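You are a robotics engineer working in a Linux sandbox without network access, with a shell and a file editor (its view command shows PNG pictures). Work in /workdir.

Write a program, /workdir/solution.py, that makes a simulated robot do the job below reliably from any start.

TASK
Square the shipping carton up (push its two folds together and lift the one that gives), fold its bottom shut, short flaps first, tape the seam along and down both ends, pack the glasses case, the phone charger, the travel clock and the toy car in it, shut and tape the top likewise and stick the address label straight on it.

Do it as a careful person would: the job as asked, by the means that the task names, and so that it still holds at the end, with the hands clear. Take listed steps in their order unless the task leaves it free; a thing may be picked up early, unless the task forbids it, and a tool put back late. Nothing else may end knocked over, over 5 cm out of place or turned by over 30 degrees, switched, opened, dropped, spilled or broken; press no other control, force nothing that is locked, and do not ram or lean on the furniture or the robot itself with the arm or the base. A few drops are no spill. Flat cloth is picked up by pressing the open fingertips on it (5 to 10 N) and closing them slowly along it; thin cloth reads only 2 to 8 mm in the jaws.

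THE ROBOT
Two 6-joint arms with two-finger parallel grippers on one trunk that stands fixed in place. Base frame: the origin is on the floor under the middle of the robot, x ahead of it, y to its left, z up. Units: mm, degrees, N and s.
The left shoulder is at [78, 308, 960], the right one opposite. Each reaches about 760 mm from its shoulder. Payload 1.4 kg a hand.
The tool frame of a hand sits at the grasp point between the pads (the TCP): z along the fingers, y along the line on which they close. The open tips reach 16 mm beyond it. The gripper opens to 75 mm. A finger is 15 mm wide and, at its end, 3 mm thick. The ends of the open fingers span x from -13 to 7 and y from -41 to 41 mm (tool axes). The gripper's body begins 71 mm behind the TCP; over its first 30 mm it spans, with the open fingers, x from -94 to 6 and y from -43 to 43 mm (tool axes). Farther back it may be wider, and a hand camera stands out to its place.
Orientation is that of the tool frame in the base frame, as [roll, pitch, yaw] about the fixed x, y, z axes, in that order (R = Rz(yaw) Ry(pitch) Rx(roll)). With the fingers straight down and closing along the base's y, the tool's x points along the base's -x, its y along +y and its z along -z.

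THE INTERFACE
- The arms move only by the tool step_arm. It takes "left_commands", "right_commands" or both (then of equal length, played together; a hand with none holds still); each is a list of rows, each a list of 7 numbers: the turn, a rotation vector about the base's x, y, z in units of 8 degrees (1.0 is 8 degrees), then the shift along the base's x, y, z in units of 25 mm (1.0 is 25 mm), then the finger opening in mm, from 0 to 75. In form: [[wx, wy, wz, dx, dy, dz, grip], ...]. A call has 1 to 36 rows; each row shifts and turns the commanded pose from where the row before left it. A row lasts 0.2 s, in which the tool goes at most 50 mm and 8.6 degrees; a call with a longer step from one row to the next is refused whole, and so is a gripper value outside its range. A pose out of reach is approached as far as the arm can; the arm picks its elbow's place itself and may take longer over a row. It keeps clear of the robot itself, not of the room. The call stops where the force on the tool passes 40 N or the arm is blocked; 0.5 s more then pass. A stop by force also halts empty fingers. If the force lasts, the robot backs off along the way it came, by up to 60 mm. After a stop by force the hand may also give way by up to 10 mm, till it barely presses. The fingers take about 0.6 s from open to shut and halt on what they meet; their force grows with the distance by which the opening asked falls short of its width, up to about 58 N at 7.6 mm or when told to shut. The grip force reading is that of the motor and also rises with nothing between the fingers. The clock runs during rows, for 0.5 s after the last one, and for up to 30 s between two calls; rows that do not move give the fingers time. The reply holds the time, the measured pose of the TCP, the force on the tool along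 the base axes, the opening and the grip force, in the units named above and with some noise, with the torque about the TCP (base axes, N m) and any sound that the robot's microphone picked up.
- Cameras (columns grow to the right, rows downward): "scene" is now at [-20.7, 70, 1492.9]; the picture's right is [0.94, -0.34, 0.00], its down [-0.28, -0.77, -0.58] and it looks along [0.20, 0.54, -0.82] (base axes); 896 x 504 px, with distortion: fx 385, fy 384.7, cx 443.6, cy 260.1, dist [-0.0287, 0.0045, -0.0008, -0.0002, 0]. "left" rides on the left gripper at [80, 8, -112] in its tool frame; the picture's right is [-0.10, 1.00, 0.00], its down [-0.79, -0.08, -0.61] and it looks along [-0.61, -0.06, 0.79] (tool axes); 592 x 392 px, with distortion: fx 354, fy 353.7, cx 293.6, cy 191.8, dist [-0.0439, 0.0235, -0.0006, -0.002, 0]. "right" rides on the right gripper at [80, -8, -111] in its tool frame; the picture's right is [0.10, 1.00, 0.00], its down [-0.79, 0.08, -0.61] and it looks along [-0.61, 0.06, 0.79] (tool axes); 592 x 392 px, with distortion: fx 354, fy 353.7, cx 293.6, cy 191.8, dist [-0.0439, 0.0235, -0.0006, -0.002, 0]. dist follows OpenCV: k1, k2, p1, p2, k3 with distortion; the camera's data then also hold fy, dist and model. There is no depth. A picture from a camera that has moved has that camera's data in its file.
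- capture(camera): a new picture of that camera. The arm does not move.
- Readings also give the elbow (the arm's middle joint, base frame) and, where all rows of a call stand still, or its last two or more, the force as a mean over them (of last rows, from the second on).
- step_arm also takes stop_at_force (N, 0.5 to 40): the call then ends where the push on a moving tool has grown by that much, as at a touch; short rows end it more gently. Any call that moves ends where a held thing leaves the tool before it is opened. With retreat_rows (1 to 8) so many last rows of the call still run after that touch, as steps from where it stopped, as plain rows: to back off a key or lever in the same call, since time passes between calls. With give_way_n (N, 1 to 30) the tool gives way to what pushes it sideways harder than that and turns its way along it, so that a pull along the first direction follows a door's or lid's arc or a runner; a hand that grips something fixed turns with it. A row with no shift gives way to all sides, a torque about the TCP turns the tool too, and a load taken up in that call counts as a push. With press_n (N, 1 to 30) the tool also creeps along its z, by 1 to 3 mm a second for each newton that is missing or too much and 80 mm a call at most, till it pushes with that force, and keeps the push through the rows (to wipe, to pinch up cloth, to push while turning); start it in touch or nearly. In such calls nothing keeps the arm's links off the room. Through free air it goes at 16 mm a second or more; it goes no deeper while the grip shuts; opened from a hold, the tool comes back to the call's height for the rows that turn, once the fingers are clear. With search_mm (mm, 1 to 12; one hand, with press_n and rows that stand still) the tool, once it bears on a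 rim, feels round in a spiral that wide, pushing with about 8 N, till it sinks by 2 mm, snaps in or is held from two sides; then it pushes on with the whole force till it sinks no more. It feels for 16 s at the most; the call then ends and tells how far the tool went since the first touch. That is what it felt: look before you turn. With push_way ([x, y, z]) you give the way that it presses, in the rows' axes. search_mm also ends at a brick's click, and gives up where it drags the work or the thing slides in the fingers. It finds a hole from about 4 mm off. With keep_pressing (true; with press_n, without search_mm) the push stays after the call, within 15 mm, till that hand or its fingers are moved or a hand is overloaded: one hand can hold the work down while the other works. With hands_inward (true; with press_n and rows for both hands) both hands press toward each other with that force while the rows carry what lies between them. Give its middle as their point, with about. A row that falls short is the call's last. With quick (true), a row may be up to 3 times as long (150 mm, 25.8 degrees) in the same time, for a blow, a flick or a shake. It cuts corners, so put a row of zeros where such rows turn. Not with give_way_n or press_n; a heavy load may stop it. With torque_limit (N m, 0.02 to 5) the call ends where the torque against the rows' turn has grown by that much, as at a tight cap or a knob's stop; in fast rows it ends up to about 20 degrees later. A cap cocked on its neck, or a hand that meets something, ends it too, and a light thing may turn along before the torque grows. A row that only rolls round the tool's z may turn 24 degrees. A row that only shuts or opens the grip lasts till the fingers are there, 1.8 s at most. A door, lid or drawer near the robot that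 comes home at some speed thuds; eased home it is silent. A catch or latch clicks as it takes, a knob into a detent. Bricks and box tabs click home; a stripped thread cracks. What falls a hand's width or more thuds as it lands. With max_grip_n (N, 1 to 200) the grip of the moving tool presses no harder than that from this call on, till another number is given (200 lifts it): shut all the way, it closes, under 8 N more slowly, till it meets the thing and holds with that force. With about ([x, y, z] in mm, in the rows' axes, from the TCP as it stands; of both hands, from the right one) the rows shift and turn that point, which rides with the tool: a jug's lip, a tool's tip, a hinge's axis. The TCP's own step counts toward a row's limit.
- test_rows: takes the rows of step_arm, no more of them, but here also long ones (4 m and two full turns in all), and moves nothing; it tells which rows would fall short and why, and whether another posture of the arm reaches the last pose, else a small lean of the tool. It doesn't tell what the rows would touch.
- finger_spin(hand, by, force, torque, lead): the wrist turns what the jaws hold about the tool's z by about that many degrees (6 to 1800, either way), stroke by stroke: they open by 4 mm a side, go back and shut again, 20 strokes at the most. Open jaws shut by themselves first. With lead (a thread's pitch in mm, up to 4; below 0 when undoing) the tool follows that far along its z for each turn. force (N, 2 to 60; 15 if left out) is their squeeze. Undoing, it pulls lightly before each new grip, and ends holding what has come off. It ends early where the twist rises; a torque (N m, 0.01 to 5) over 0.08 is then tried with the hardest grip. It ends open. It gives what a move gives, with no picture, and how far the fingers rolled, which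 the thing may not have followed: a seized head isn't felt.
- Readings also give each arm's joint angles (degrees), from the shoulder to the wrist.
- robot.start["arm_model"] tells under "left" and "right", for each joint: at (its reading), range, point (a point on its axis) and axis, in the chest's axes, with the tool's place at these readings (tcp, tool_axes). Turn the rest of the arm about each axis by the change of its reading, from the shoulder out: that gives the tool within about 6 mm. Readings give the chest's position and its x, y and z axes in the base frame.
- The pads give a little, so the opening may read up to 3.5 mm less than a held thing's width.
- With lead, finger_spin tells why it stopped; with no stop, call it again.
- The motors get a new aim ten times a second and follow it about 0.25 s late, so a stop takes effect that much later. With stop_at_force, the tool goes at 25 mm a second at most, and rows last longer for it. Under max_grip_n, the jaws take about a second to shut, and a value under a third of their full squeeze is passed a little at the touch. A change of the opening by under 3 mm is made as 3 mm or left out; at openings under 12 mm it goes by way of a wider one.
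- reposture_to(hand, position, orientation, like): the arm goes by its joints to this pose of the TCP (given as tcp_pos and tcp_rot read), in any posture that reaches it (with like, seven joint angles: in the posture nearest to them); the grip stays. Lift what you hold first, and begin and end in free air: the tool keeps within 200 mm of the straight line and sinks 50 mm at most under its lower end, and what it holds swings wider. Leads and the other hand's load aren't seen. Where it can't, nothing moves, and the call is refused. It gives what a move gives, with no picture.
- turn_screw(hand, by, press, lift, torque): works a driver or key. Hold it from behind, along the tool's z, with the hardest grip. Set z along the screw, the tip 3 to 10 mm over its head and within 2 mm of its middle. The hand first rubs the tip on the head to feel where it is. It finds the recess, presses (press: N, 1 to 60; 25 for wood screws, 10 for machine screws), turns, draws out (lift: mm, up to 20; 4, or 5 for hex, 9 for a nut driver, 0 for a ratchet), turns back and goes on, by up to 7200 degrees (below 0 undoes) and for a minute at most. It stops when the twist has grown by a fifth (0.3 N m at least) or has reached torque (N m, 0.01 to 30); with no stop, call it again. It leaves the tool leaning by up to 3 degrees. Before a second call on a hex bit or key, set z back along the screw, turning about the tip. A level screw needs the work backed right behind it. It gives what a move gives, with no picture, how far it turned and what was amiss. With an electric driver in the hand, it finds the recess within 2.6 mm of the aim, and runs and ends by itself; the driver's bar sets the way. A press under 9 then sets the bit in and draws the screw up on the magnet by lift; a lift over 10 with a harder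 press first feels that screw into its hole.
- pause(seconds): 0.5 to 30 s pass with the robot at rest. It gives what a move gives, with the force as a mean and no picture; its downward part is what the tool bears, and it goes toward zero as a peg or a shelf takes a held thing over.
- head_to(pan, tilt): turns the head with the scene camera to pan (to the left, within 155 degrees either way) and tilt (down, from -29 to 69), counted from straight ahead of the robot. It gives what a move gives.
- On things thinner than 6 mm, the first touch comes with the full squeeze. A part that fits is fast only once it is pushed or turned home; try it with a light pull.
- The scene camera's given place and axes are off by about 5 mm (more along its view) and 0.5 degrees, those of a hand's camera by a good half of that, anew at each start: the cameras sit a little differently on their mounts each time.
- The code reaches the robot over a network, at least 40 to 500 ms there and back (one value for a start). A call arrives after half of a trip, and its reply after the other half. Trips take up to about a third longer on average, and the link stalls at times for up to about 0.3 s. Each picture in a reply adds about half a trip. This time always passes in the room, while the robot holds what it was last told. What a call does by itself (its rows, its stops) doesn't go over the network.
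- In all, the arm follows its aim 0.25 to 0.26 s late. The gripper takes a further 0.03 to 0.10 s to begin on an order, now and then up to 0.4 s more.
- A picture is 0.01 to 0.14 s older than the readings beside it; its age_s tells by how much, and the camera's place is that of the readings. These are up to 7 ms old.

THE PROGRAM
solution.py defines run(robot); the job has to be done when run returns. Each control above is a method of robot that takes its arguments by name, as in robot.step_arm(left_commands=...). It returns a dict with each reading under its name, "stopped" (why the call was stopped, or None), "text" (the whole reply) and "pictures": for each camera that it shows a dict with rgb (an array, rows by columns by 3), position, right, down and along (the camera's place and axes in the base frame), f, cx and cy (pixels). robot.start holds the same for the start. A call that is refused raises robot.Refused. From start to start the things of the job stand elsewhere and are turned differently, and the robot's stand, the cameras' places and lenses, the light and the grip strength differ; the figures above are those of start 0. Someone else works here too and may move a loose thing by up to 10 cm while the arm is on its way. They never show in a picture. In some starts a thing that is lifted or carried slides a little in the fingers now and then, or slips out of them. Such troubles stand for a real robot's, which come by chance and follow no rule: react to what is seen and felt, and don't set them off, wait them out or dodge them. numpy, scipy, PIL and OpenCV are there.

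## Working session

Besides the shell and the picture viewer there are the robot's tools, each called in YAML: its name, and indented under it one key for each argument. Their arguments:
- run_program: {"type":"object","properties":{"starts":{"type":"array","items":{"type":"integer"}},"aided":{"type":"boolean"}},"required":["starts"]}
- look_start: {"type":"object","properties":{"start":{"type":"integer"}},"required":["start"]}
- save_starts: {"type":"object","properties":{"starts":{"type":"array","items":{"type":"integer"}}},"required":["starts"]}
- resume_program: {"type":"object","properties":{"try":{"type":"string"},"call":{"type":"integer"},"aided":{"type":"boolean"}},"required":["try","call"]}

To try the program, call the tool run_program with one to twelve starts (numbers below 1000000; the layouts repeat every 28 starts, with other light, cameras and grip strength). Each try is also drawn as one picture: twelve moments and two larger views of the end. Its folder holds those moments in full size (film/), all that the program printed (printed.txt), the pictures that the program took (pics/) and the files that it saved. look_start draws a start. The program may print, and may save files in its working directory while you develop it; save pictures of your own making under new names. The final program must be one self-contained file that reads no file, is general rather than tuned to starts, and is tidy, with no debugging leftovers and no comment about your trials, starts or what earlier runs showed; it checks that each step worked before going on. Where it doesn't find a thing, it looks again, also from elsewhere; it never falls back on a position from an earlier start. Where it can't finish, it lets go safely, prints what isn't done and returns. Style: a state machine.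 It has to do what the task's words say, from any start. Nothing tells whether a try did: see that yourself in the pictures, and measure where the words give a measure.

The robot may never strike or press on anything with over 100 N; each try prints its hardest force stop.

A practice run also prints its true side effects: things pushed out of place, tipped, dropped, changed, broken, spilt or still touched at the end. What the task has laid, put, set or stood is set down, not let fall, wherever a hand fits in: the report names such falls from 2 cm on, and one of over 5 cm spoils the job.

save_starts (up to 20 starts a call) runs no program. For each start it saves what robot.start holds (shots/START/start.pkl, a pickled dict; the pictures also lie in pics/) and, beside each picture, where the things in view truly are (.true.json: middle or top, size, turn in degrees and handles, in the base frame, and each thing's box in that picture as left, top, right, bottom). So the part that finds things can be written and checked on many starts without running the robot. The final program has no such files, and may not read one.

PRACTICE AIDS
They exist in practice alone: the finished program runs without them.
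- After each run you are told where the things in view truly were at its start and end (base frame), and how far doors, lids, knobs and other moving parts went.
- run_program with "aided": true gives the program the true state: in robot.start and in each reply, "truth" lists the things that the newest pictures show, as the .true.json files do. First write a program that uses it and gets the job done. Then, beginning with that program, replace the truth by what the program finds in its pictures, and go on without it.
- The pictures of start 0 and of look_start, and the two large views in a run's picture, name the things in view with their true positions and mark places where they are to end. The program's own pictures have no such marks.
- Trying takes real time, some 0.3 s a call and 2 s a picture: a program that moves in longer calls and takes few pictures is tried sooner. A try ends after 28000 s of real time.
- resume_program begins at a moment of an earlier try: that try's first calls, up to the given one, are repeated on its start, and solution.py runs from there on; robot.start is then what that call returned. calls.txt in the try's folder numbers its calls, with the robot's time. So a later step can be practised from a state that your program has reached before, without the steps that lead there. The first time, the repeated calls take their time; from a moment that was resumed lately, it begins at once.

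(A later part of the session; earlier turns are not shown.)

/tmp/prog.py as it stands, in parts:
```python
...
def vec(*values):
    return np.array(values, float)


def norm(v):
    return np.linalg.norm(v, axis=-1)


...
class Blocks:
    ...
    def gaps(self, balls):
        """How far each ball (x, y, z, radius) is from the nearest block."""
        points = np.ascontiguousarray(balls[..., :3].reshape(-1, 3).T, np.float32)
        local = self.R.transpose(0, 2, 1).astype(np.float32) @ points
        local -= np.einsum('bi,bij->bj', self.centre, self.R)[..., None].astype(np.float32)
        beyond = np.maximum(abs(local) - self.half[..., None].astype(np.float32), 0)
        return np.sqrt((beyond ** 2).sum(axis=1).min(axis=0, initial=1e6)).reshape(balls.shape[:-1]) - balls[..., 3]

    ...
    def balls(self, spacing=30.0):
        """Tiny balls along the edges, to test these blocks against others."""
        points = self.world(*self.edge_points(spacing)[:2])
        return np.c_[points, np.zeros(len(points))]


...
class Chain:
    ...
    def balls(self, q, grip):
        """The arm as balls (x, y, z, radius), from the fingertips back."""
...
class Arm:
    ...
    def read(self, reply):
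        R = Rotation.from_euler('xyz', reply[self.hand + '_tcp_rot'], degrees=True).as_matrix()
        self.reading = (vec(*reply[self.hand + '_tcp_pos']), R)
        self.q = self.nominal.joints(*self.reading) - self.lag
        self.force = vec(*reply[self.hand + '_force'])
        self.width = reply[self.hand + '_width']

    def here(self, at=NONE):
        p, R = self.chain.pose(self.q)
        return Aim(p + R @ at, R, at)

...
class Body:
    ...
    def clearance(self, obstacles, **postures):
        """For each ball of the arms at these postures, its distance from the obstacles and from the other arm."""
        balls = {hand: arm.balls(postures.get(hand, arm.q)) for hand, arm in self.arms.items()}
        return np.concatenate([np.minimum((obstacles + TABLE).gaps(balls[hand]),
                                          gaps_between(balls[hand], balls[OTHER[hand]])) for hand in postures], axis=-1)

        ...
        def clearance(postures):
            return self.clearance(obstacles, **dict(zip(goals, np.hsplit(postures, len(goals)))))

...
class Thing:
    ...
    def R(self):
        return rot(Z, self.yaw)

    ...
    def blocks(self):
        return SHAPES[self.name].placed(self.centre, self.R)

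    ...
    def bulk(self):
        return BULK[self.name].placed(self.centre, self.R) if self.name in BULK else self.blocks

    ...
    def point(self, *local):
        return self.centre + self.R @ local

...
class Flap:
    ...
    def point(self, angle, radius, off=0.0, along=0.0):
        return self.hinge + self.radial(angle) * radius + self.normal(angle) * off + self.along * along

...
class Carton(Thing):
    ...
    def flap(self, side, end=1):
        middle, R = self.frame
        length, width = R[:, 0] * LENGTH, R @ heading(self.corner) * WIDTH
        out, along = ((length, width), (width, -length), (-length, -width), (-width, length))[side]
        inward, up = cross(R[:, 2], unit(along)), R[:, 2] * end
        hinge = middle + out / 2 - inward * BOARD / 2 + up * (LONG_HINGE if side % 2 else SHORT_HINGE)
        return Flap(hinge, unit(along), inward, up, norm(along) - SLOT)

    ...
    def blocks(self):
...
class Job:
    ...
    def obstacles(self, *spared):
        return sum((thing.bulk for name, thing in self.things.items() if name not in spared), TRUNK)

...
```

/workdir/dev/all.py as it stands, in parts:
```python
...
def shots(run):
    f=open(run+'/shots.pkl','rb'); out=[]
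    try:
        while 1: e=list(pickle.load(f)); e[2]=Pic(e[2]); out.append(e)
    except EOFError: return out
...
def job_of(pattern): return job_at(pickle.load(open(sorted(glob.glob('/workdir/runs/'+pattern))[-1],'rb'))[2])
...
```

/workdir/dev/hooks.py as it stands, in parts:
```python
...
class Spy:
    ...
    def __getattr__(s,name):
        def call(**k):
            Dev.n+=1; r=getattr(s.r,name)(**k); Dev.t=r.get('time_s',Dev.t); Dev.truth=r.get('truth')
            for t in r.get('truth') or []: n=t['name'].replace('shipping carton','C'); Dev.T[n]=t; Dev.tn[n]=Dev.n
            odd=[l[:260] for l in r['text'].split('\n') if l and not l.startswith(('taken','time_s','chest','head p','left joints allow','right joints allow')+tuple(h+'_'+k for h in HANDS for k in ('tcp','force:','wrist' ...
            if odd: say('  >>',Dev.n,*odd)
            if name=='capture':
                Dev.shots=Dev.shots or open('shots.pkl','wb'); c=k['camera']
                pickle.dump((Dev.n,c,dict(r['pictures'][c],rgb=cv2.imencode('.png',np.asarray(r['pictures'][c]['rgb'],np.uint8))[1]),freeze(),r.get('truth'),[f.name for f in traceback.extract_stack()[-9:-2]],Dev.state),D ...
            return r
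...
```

```bash
cd /workdir && for s in 14 16 18 21 24; do echo "# $s"; grep -h ">>" runs/074_start$s/log.txt | cut -c1-260; done; dev/L 19 200 | sed -n 3,48p | grep -v "0\.[0-4][0-9] err"
```

```text
# 14
  >> 81 left hand out of reach, approached as far as the arm can: row 3 (row 3: the arm would meet the robot's body; short by 5.0 mm and 5.0 degrees)
  >> 125 left hand out of reach, approached as far as the arm can: row 3 (row 3: the arm would meet the robot's body; short by 3.0 mm and 3.0 degrees)
  >> 157 left hand out of reach, approached as far as the arm can: row 5 (row 5: the arm would meet the robot's body; short by 4.0 mm and 5.0 degrees)
# 16
  >> 85 left hand out of reach, approached as far as the arm can: row 1 (row 1: the arm would meet the robot's body; short by 5.0 mm and 2.0 degrees)
  >> 122 left hand out of reach, approached as far as the arm can: row 1 (row 1: the arm would meet the robot's body; short by 4.0 mm and 3.0 degrees)
  >> 157 left hand out of reach, approached as far as the arm can: row 1 (row 1: the arm would meet the robot's body; short by 5.0 mm and 2.0 degrees)
# 18
  >> 93 right hand out of reach, approached as far as the arm can: row 12 (row 12: the arm would meet the other arm; short by 6.0 mm and 0.0 degrees)
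  >> 97 left hand out of reach, approached as far as the arm can: row 6 (row 6: joint 4 at its end (1 is at the shoulder); short by 9.0 mm and 2.0 degrees)
# 21
  >> 84 right hand out of reach, approached as far as the arm can: row 11 (row 11: the arm would meet the other arm; short by 6.0 mm and 0.0 degrees)
  >> 85 left hand out of reach, approached as far as the arm can: row 2 (row 2: the arm would meet the other arm; short by 16.0 mm and 1.0 degrees)
  >> 108 stops so far: 1, the hardest at 55 N stopped in row 30 (left hand): the force on the tool passed its limit at 55 N (the readings are from after the stop); the commanded pose is now the measured one
  >> 109 stops so far: 1, the hardest at 55 N
  >> 110 stops so far: 1, the hardest at 55 N
  >> 111 stops so far: 1, the hardest at 55 N
  >> 112 stops so far: 1, the hardest at 55 N
  >> 114 stops so far: 1, the hardest at 55 N
  >> 115 stops so far: 1, the hardest at 55 N
  >> 117 stops so far: 1, the hardest at 55 N
  >> 118 stops so far: 1, the hardest at 55 N
  >> 119 stops so far: 1, the hardest at 55 N
# 24
  >> 78 left hand out of reach, approached as far as the arm can: row 4 (row 4: the arm would meet the robot's body; short by 4.0 mm and 5.0 degrees)
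  >> 109 left hand out of reach, approached as far as the arm can: row 4 (row 4: the arm would meet the robot's body; short by 3.0 mm and 5.0 degrees)
  >> 151 left hand out of reach, approached as far as the arm can: row 4 (row 4: the arm would meet the robot's body; short by 4.0 mm and 6.0 degrees)
== square_up 47 t 75.9 cpu 10.5
  plan l 25/25 [119  -3   2  -1 184] r 25/19 [125 -16  19 -13 127]
54 perf l 2,3,-1 p0 w0 r 1,0,0 p0 w0  C=451,194,742/-58/0
  seen 56 (482 125 -56.0) L c2 [0 0 0 0] -> (492 138 -57.6) L c2 [0 0 0 0] 0.98 err [ 1.  7. -0.] 0.4 
  plan l 17/17 [48  7] r 17/12 [28 29]
60 feel r -8,-3,7 p4 w74  C=451,194,742/-58/0
  feel [5.2]
61 squa r -7,-3,-2 p0 w74  C=451,194,742/-58/0
66 hold l 1,0,1 p0 w0  C=451,194,742/-58/0
67 feel l -11,5,-10 p4 w0  C=451,194,742/-58/0
  feel [-11.7]
68 hold l -6,4,-5 p0 w0  C=451,194,742/-58/0
72 hold l -1,0,1 p0 w0  C=459,196,742/-59/0
77 hold l -19,9,-22 p13 w0  C=460,196,742/-59/0
78 swin r -12,26,12 p4 w75  C=448,227,742/-61/0
79 swin r -5,11,6 p1 w75  C=448,227,742/-61/0
80 squa r -1,4,1 p0 w75  C=448,227,742/-61/0
81 squa l -2,5,-1 p0 w0  C=448,227,742/-61/0
82 hold l 1,2,1 p0 w0  C=448,227,742/-61/0
85 feel l -6,0,-11 p4 w0  C=448,227,742/-61/0
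  feel [-12.5]
86 hold l 0,-1,-2 p0 w0  C=448,227,742/-61/0
90 hold l -1,2,1 p0 w0  C=450,228,742/-61/0
95 hold l -21,-2,-33 p13 w0  C=451,226,742/-60/0
96 swin r -17,24,5 p4 w75  C=450,229,742/-61/0
97 swin r -12,15,4 p2 w75  C=450,229,742/-61/0
98 swin r -14,13,5 p3 w75  C=450,229,742/-61/0
100 squa r 0,2,3 p0 w75  C=450,229,742/-61/0
101 squa l 0,0,0 p0 w0  C=450,229,742/-61/0
  seen 104 (492 138 -57.6) L c2 [0 0 0 0] -> (488 171 -59.8) L c2 [0 0 0 0] 0.94 err [ 0.  7. -0.] 1.2 
SETBACK the carton has fallen flat again ['square_up']
== recover 104 t 191.4 cpu 17.4
105 back l -3,1,4 p0 w0  C=450,229,742/-61/0
106 back r -4,1,3 p0 w75  C=450,229,742/-61/0
  seen 108 (488 171 -59.8) L c2 [0 0 0 0] -> (488 171 -59.8) L c2 [0 0 0 0] 0.94 err [ 0.  7. -0.] 1.2 
== square_up 108 t 195.3 cpu 17.7
  plan l 17/15 [52  6] r 17/8 [32 33]
112 feel r -10,-2,7 p4 w74  C=450,229,742/-61/0
  feel [5.1]
113 squa r -7,0,-1 p0 w75  C=450,229,742/-61/0
118 hold l -1,1,0 p0 w0  C=450,229,742/-61/0
119 feel l -9,4,-8 p4 w0  C=450,229,742/-61/0
  feel [-9.9]
120 hold l -6,4,-5 p0 w0  C=450,229,742/-61/0
```

```bash
cd /workdir && for s in 17 18 20 21 23 25; do echo "# $s"; awk '/== square_up/{p=1} /== tip_over/{p=0} p' runs/074_start$s/log.txt | grep -E "plan|swin|p13|feel \[|seen" | grep -v "0\.[0-4][0-9] err" | sed 's/\[0 0 0 0\]//g; s/ w75//; s/ w0//' | cut -c1-110 | tr '\n' ';' | sed 's/  */ /g'; echo; done
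```

```text
# 17
 plan l 17/17 [45 7] r 25/25 [25 6]; feel [0.3]; feel [1.9];70 hold l -2,-1,-3 p13 ;71 swin r 1,3,-1 p4 ;72 swin r -3,3,1 p1 ; feel [1.8];83 hold l -2,-1,-3 p13 ;84 swin r -3,7,-1 p4 ;85 swin r -2,4,-1 p2 ;86 swin r -1,-5,33 p3 ; seen 92 (496 11 -77.8) L c85 -> (506 12 -77.5) L c84 0.86 err [-3. 5. -0.] 0.5 ;
# 18
 plan l 15/14 [41 1] r 16/10 [33 24]; feel [3.8]; feel [-1.3];71 hold l -5,0,-1 p13 ;72 swin r 17,5,3 p4 ;73 swin r 12,15,11 p1 ; feel [-1.8];89 hold l -1,1,-1 p13 ;90 swin r 16,8,6 p4 ;91 swin r 13,19,15 p2 ;92 swin r 18,15,47 p3 ;
# 20
 plan l 17/17 [45 7] r 15/14 [24 17]; feel [3.0]; feel [2.6];73 hold l -3,1,-2 p13 C=549,61,742/-104/0;74 swin r 2,-2,-2 p4 C=550,64,742/-104/0;75 swin r 1,2,0 p1 C=551,64,742/-104/0; feel [1.6];89 hold l -4,2,-2 p13 C=554,62,742/-104/0;90 swin r 2,1,0 p4 C=555,63,742/-104/0;91 swin r 2,3,1 p2 C=555,63,742/-104/0;92 swin r 0,-5,35 p3 C=555,63,742/-104/0; seen 98 (559 52 -103.7) L c85 -> (565 47 -104.3) L c84 0.75 err [ 13. -10. -0.] -0.3 ;
# 21
 plan l 11/6 [33 -2] r 11/1 [40 21]; feel [1.8]; feel [0.7];67 hold l -3,-2,-2 p13 ;68 swin r 3,-3,-2 p4 ;69 swin r -2,6,10 p1 ; feel [1.1];81 hold l -3,-3,-2 p13 ;82 swin r 0,-2,-3 p4 ;83 swin r 0,12,15 p2 ;84 swin r 0,0,0 p0 ;SETBACK the arm was stopped (out of reach) ['square_up', 'swing', 'go']; seen 89 (452 253 -87.5) L c85 -> (457 220 -85.1) L c55 0.93 err [-7. 6. -0.] 0.9 ;
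# 23
 plan l 17/17 [45 6] r 25/25 [24 1]; feel [0.8]; feel [2.4];72 hold l -4,0,-3 p13 ;73 swin r 3,0,0 p4 ;74 swin r 3,5,9 p1 ; feel [3.1];89 hold l -5,1,-4 p13 ;90 swin r 6,-1,1 p4 ;91 swin r 11,4,13 p2 ;92 swin r 11,6,44 p3 ; seen 98 (492 -75 -124.5) L c85 -> (486 -101 -126.0) L c64 0.90 ; seen 98 (449 -137 -124.5) L c2 -> (462 -138 -125.2) L c2 0.40 ;
# 25
 plan l 25/22 [120 -10 11 4 221] r 25/25 [120 0 0 0 180]; seen 52 (503 -58 -107.9) L c2 -> (501 -70 -110.3) L c2 1.00 ; seen 52 (482 -96 -96.5) L c2 -> (501 -70 -110.3) L c2 1.00 ; plan l 17/17 [45 7] r 13/11 [18 5]; feel [-0.0]; feel [0.0];76 hold l -3,3,-2 p13 ;77 swin r 7,-2,4 p4 ;78 swin r 7,-2,6 p1 ; feel [0.1];92 hold l -2,2,-3 p13 ;93 swin r 10,-3,6 p4 ;94 swin r 11,8,14 p2 w74 ;95 swin r 11,6,46 p3 ; seen 101 (527 1 -110.3) L c85 -> (529 -26 -110.3) L c66 0.94 err [-2. 2. -0.] -0.3 ;
```

```bash
cd /workdir && sed -i "s/('taken','time_s'/('taken','stops so far','time_s'/" dev/hooks.py; awk '/== tip_over/{p=1} p' runs/074_start21/log.txt | grep -v ">>" | cut -c1-200; python - <<'E'
exec(open('/workdir/dev/all.py').read())
for s in (17,18,20,21,23,25):
    last=None; o=[]
    for e in shots('/workdir/runs/074_start%d'%s):
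        for t in e[4]:
            if t['name']=='red tape gun':
                p=vec(*t['centre'],t['yaw'])
                if last is None or norm(p-last)>2: o.append((e[0],e[6],p.round().astype(int).tolist()))
                last=p
    print(s,o)
E
```

```text
== tip_over 89 t 169.5 cpu 17.6
  plan r 7/-0 [-15  43   0 -14  -4]
97 perf r -2,0,-17 p0 w40 rw=47 C=403,230,742/-42/0
  seen 100 (435 178 -47.1) L c55 [0 0 0 0] -> (435 203 -41.1) L c47 [0 0 0 0] 0.92 err [-6.  7. -0.] 0.9 
  seen 100 (457 220 -85.1) L c55 [0 0 0 0] -> (475 247 -95.7) L c59 [0 0 0 0] 0.32 err [76. 55. -0.] -53.7 
  plan l 25/23 [  0 -30   0  -7   2]
108 perf l 0,0,0 p0 w13 
SETBACK the arm was stopped (stopped in row 30 (left hand): the force on the tool passed its limit at 55 N (the readings are from after the stop); the commanded pose is now the measured one) ['tip_ove
== recover 108 t 245.4 cpu 40.5
109 back l 0,0,0 p0 w41 
110 back r 0,0,0 p0 w40 
  seen 113 (435 203 -41.1) S c90 [0 0 0 0] -> (425 243 -44.5) S c98 [0 0 0 0] 0.54 err [-5.  8.  1.] 1.5 
  seen 113 (435 203 -41.1) L c47 [0 0 0 0] -> (469 191 -45.9) L c44 [0 0 0 0] 0.32 err [  48.   57. -124.] 0.1 
  seen 113 (435 203 -41.1) S c90 [0 0 0 0] -> (455 187 -44.4) S c48 [0 0 0 0] 0.92 err [-5.  7.  1.] 1.6 
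  seen 113 (435 203 -41.1) L c47 [0 0 0 0] -> (413 315 -46.2) L c8 [0 0 0 0] 0.26 err [ -22.  196. -124.] -0.2 
== fold_short_flaps 113 t 252.4 cpu 45.1
  plan l 25/25 [ 2 -4  0  0  0] r 20/11 [-22  55   0  -4   1]
118 perf l -1,-1,-2 p0 w40 r 2,2,0 p0 w40 rw=70 C=332,130,866/-59/90
  seen 120 (408 154 -65.9) S c90 [0 0 0 0] -> (403 154 -57.3) S c71 [0 0 0 0] 0.79 err [-4.  6.  1.] 1.7 
  seen 120 (455 187 -44.4) S c48 [0 0 0 0] -> (403 154 -57.3) S c71 [0 0 0 0] 0.79 err [-4.  6.  1.] 1.7 
SETBACK the carton is out of square ['fold_short_flaps']
17 [(14, 'calibrate', [516, 277, 769, -4]), (185, 'tape', [479, 32, 1137, -49]), (197, 'tape', [521, 273, 828, -4])]
18 [(27, 'calibrate', [434, 422, 769, 7])]
20 [(35, 'calibrate', [609, 335, 769, -30]), (197, 'tape', [429, -33, 1143, -45]), (210, 'tape', [604, 334, 828, -30]), (235, 'tape', [603, 332, 769, -30]), (254, 'tape', [474, -40, 1082, -60]), (265, 'tape', [607, 327, 822, -30])]
21 [(12, 'calibrate', [429, 513, 769, 22])]
23 [(31, 'calibrate', [649, 111, 769, -34])]
25 [(29, 'calibrate', [519, 295, 769, 6]), (246, 'tape', [402, -12, 1145, -67]), (260, 'tape', [520, 291, 829, 5])]
```

View /workdir/runs/074_start21/film.png

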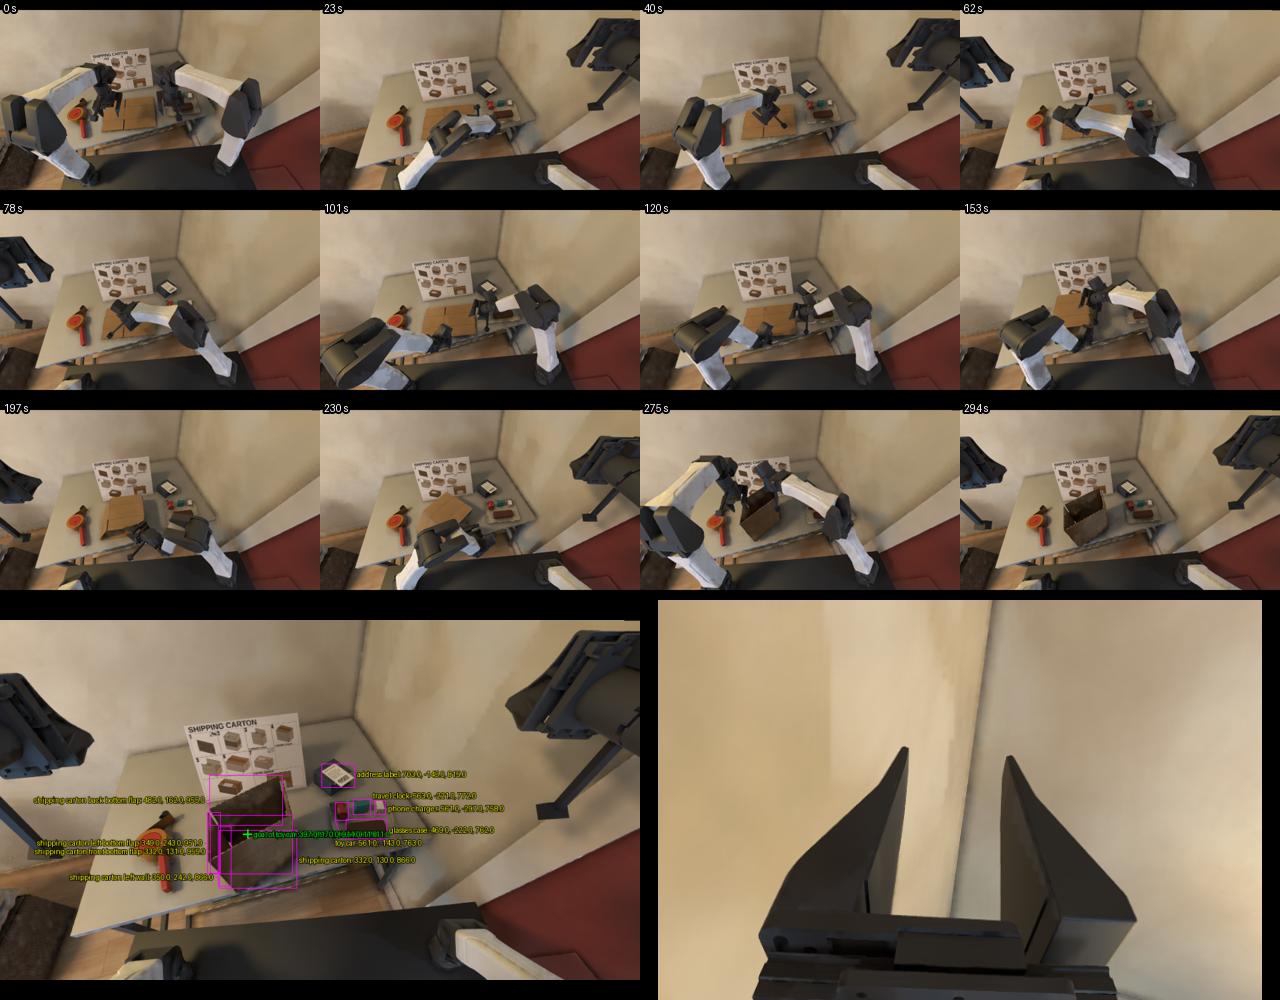

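```bash
cd /workdir && python - <<'E'
exec(open('/workdir/dev/all.py').read())
j=job_of('074_start21/s0108*'); a=j.body.left; print(a.q,a.force,a.here().point,a.here().R[:,2],j.body.clearance(j.obstacles('carton'),left=a.q).min(),j.body.clearance(j.obstacles('carton'),left=a.q).argmin())
print(j.intended.flap(1).point(0,58), j.things['leaflet'].bulk.gaps(replace(j.intended,corner=47).blocks.balls()).min())
E
for s in 17 20 23 25; do echo "# $s"; awk '/== tip_over/{p=1} /== recover/{n++} p&&n<2' runs/074_start$s/log.txt | grep -v "back [lr]" | sed 's/\[0 0 0 0\]//g; s/ w75//; s/ w0//; s/ cpu.*//; s/  */ /g' | cut -c1-150 | grep -v "^== " | tail -n 24; done
```

```text
[  4.   22.3  87.5  42.6  66.3 -34. ] [-0.5 -0.2 -0.3] [498.  228.2 944.2] [ 0.4 -0.4 -0.9] 145.4134521484375 38
[485.9 261.2 975.4] 110.07337951660156
# 17
178 set_ l 0,1,-1 p0 w22 kbf=45 fbf=45 ftf=6 lbf=89 C=444,-67,866/-48/90
179 take l 10,0,8 p0 w22 kbf=45 fbf=45 ftf=6 lbf=89 C=444,-67,866/-48/90 G[ 5. -7. -2.]
 plan l 25/25 [48] r 25/24 [ 64 24 106 167]
187 tape r -1,-2,-6 p14 kbf=45 ftf=7 C=444,-68,866/-47/90 G[ 3. -11. -6.]
188 tape l 0,-1,3 p0 w22 kbf=45 ftf=7 C=444,-68,866/-47/90 G[ 2. -10. -5.]
 >> 191 heard: rip, rip, rip, rip
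 >> 192 heard: rip, snap
193 tape l -1,3,-2 p0 w22 r -2,-2,-10 p0 ftf=7 C=443,-69,866/-51/90 G[ 3. -8. -6.]
198 put_ l 0,0,1 p0 w22 ftf=7 C=443,-69,866/-51/90 G[ 5. -5. -0.]
199 put_ l -7,2,-6 p0 w60 ftf=7 C=443,-69,866/-51/90
 seen 201 (498 -13 -47.5) S c90 [90 90 90 90] -> (501 -21 -51.6) S c90 [90 90 90 90] 0.56 err [-2. 0. 1.] -0.6 
 seen 201 (498 -13 -47.5) S c90 [83 45 79 44] -> (509 -18 -51.4) S c90 [35 42 82 46] 0.58 err [6. 3. 1.] -0.4 
 seen 201 (498 -13 -47.5) S c90 [90 90 90 90] -> (501 -21 -51.6) S c90 [90 90 90 90] 0.56 err [-2. 0. 1.] -0.6 
 seen 201 (498 -13 -47.5) S c90 [83 45 79 44] -> (509 -18 -51.4) S c90 [35 42 82 46] 0.58 err [6. 3. 1.] -0.4 
 seen 201 (498 -13 -47.5) S c90 [90 90 90 90] -> (501 -21 -51.6) S c90 [90 90 90 90] 0.56 err [-2. 0. 1.] -0.6 
 seen 201 (498 -13 -47.5) S c90 [83 45 79 44] -> (509 -18 -51.4) S c90 [35 42 82 46] 0.58 err [6. 3. 1.] -0.4 
SETBACK the carton is not to be seen ['tape', 'find_carton']
 seen 205 (498 -13 -47.5) S c90 [90 90 90 90] -> (501 -21 -51.6) S c90 [90 90 90 90] 0.57 err [-2. 0. 1.] -0.6 
 seen 205 (498 -13 -47.5) S c90 [83 45 79 44] -> (509 -18 -51.3) S c90 [35 41 82 52] 0.60 err [6. 3. 1.] -0.3 
 seen 205 (498 -13 -47.5) S c90 [90 90 90 90] -> (501 -21 -51.6) S c90 [90 90 90 90] 0.57 err [-2. 0. 1.] -0.6 
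 seen 205 (498 -13 -47.5) S c90 [83 45 79 44] -> (509 -18 -51.3) S c90 [35 41 82 52] 0.60 err [6. 3. 1.] -0.3 
 seen 205 (498 -13 -47.5) S c90 [90 90 90 90] -> (501 -21 -51.6) S c90 [90 90 90 90] 0.57 err [-2. 0. 1.] -0.6 
 seen 205 (498 -13 -47.5) S c90 [83 45 79 44] -> (509 -18 -51.3) S c90 [35 41 82 52] 0.60 err [6. 3. 1.] -0.3 
SETBACK the carton is not to be seen ['recover', 'find_carton']
# 20
257 tape l 0,-4,7 p0 w22 C=568,-61,866/114/90 G[-14. 10. -4.]
 >> 259 heard: rip, rip, rip
 >> 260 heard: snap
261 tape l 2,-2,-2 p0 w22 r 0,-3,-8 p0 C=578,-70,866/110/90 G[-15. 10. -5.]
266 put_ l 10,1,13 p0 w22 rw=88 C=578,-70,866/110/90 G[-17. 9. -5.]
267 put_ l -9,-1,-9 p0 w60 rw=88 C=578,-70,866/110/90
 seen 269 (509 -100 -68.3) S c90 [90 90 90 90] -> (518 -103 -73.2) S c90 [90 90 90 90] 0.65 err [-134. -55. 1.] -183.2 
 seen 269 (509 -100 -68.3) S c90 [90 90 90 90] -> (518 -103 -73.2) S c90 [90 90 90 90] 0.65 err [-134. -55. 1.] -183.2 
 plan l 25/25 [54 0 0] r 25/22 [46 -5 0]
277 perf l -3,-1,3 p0 r 2,3,5 p0 w74 rw=88 C=508,-92,744/107/2
 seen 279 (518 -103 -73.2) L c90 -> (524 -95 -73.2) L c90 0.62 err [ 16. -3. 152.] -180.2 
 seen 279 (518 -103 -73.2) S c90 [90 90 90 90] -> (481 -109 -73.5) S c90 [90 90 90 90] 0.64 err [-101. -39. 123.] -180.5 
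 seen 279 (518 -103 -73.2) L c90 -> (524 -95 -73.2) L c90 0.62 err [ 16. -3. 152.] -180.2 
 seen 279 (518 -103 -73.2) S c90 [90 90 90 90] -> (481 -109 -73.5) S c90 [90 90 90 90] 0.64 err [-101. -39. 123.] -180.5 
 seen 279 (518 -103 -73.2) L c90 -> (524 -95 -73.2) L c90 0.62 err [ 16. -3. 152.] -180.2 
 seen 279 (518 -103 -73.2) S c90 [90 90 90 90] -> (481 -109 -73.5) S c90 [90 90 90 90] 0.64 err [-101. -39. 123.] -180.5 
SETBACK the carton is not to be seen ['tip_over', 'perform', 'find_carton']
 seen 283 (518 -103 -73.2) L c90 -> (524 -95 -73.2) L c90 0.62 err [ 16. -3. 152.] -180.2 
 seen 283 (518 -103 -73.2) S c90 [90 90 90 90] -> (481 -109 -73.4) S c90 [90 90 90 90] 0.61 err [-101. -39. 123.] -180.4 
 seen 283 (518 -103 -73.2) L c90 -> (524 -95 -73.2) L c90 0.62 err [ 16. -3. 152.] -180.2 
 seen 283 (518 -103 -73.2) S c90 [90 90 90 90] -> (481 -109 -73.4) S c90 [90 90 90 90] 0.61 err [-101. -39. 123.] -180.4 
 seen 283 (518 -103 -73.2) L c90 -> (524 -95 -73.2) L c90 0.62 err [ 16. -3. 152.] -180.2 
 seen 283 (518 -103 -73.2) S c90 [90 90 90 90] -> (481 -109 -73.4) S c90 [90 90 90 90] 0.61 err [-101. -39. 123.] -180.4 
SETBACK the carton is not to be seen ['recover', 'find_carton']
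# 23
132 insi l 0,-6,8 p0 w64 r 2,2,5 p0 w64 lbf=114 rbf=115 rw=87 C=388,-70,866/-117/90
133 insi l -1,-2,2 p0 w73 r -2,-2,1 p0 lbf=80 rbf=81 rw=87 C=388,-71,866/-117/90
134 insi l 1,0,2 p0 w73 r -2,-1,2 p0 lbf=80 rbf=81 rw=87 C=388,-71,866/-117/90
 seen 136 (451 -106 -116.2) S c90 [84 0 84 0] -> (448 -110 -119.4) S c90 [-3 0 80 0] 0.69 err [-7. -1. 1.] -2.4 rbf=81
 seen 136 (451 -106 -116.2) S c90 -> (448 -113 -117.5) S c86 0.66 err [-5. -2. 1.] -0.5 rbf=81
SETBACK a short flap still stands up ['fold_short_flaps']
 seen 140 (448 -110 -119.4) S c90 [-3 0 80 0] -> (448 -110 -119.5) S c90 [-3 0 80 0] 0.71 err [-7. -1. 1.] -2.5 rbf=81
 plan l 22/20 [15 29 0] r 22/21 [ 15 -20 0]
146 insi l -10,-8,0 p2 w73 r 5,7,3 p2 lbf=80 rbf=81 rw=87 C=388,-71,866/-117/90
147 insi l -14,-12,-1 p3 w73 r 7,11,4 p3 lbf=80 rbf=81 rw=87 C=388,-71,866/-117/90
148 insi l -14,-9,-6 p3 w73 r 4,9,0 p3 lbf=80 rbf=81 rw=87 C=388,-71,866/-117/90
149 insi l -14,-6,-9 p3 w73 r 1,7,-2 p3 lbf=80 rbf=81 rw=87 C=388,-71,866/-117/90
150 insi l -12,-1,-13 p3 w73 r -2,3,-5 p3 lbf=80 rbf=81 rw=87 C=388,-71,866/-117/90
151 insi l -9,3,-13 p3 w73 r -6,-2,-8 p3 lbf=89 rbf=83 rw=87 C=388,-71,866/-117/90
152 insi l -8,5,-11 p3 w73 r -7,-2,-8 p3 lbf=101 rbf=98 rw=87 C=388,-71,866/-117/90
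153 insi l -5,1,-2 p2 w60 r 0,2,1 p2 w60 lbf=122 rbf=122 rw=87 C=390,-70,866/-117/90
154 insi l -3,0,3 p2 w40 r 2,3,5 p2 w40 lbf=140 rbf=138 rw=87 C=390,-71,866/-117/90
155 insi l 0,3,0 p2 w29 r 0,1,1 p3 w29 lbf=152 rbf=151 rw=87 C=391,-71,866/-117/90
156 insi l -1,-4,3 p0 w64 r 5,5,5 p0 w64 lbf=118 rbf=116 rw=87 C=391,-71,866/-117/90
157 insi l -1,-2,0 p0 w74 r -1,4,2 p0 w74 lbf=83 rbf=84 rw=87 C=391,-70,866/-118/90
158 insi l 0,-1,1 p0 w74 r 4,2,4 p0 w74 lbf=83 rbf=84 rw=87 C=391,-70,866/-118/90
 seen 160 (448 -110 -119.5) S c90 [84 0 84 0] -> (451 -109 -119.5) S c90 [-3 0 84 0] 0.76 err [-7. -2. 1.] -1.5 rbf=84
 seen 160 (448 -110 -119.5) S c90 [-3 0 80 0] -> (451 -110 -119.4) S c90 [-3 0 83 0] 0.75 err [-7. -2. 1.] -1.4 rbf=84
SETBACK a short flap still stands up ['fold_short_flaps']
# 25
 seen 226 (433 -62 -49.8) S c90 [86 45 87 50] -> (406 -70 -66.1) S c90 [88 37 80 52] 0.72 err [-2. 1. 1.] -1.1 fbf=43
 seen 226 (440 -67 -42.1) S c90 [86 45 87 50] -> (407 -70 -66.1) S c90 [88 37 80 52] 0.71 err [-2. 1. 1.] -1.1 fbf=43
 plan l 25/25 [ 5 -1 227 225]
 found 230 gun 0.72 [0.2 3.8] 0
 plan l 25/25 [ 0 60]
 plan l 25/25 [ 0 60]
233 take l -4,0,-1 p0 w60 kbf=37 fbf=43 lbf=89 C=338,-102,866/-65/90
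238 set_ l -1,1,-1 p0 w22 kbf=37 fbf=43 lbf=89 C=338,-102,866/-65/90
239 take l 9,0,7 p0 w22 kbf=37 fbf=43 lbf=89 C=338,-102,866/-65/90 G[-2. -2. 0.]
 plan l 25/25 [48] r 25/24 [ 76 17 107 158]
248 tape r 2,-3,-4 p14 kbf=37 ftf=4 C=335,-105,866/-65/90 G[-2. -3. -0.]
249 tape l 0,3,2 p0 w22 kbf=37 ftf=4 C=335,-105,866/-65/90 G[-1. -2. 0.]
 >> 254 heard: rip, rip, rip, rip
 >> 255 heard: rip, snap
256 tape l -1,2,-4 p0 w22 r 4,-1,2 p0 C=334,-105,866/-67/90 G[-3. -1. 1.]
261 put_ l 0,0,0 p0 w22 C=334,-105,866/-67/90 G[-1. -0. 0.]
262 put_ l -7,2,-9 p0 w60 C=334,-105,866/-67/90
 seen 264 (406 -70 -66.1) S c90 [90 90 90 90] -> (405 -74 -68.6) S c90 [90 90 90 90] 0.62 err [-0. 3. 1.] -1.6 
 seen 264 (406 -70 -66.1) S c90 [88 37 80 52] -> (406 -74 -68.5) S c90 [73 86 86 86] 0.60 err [0. 3. 1.] -1.5 
 seen 264 (406 -70 -66.1) S c90 [90 90 90 90] -> (405 -74 -68.6) S c90 [90 90 90 90] 0.62 err [-0. 3. 1.] -1.6 
 seen 264 (406 -70 -66.1) S c90 [88 37 80 52] -> (406 -74 -68.5) S c90 [73 86 86 86] 0.60 err [0. 3. 1.] -1.5 
 seen 264 (406 -70 -66.1) S c90 [90 90 90 90] -> (405 -74 -68.6) S c90 [90 90 90 90] 0.62 err [-0. 3. 1.] -1.6 
 seen 264 (406 -70 -66.1) S c90 [88 37 80 52] -> (406 -74 -68.5) S c90 [73 86 86 86] 0.60 err [0. 3. 1.] -1.5 
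SETBACK the carton is not to be seen ['tape', 'find_carton']
```

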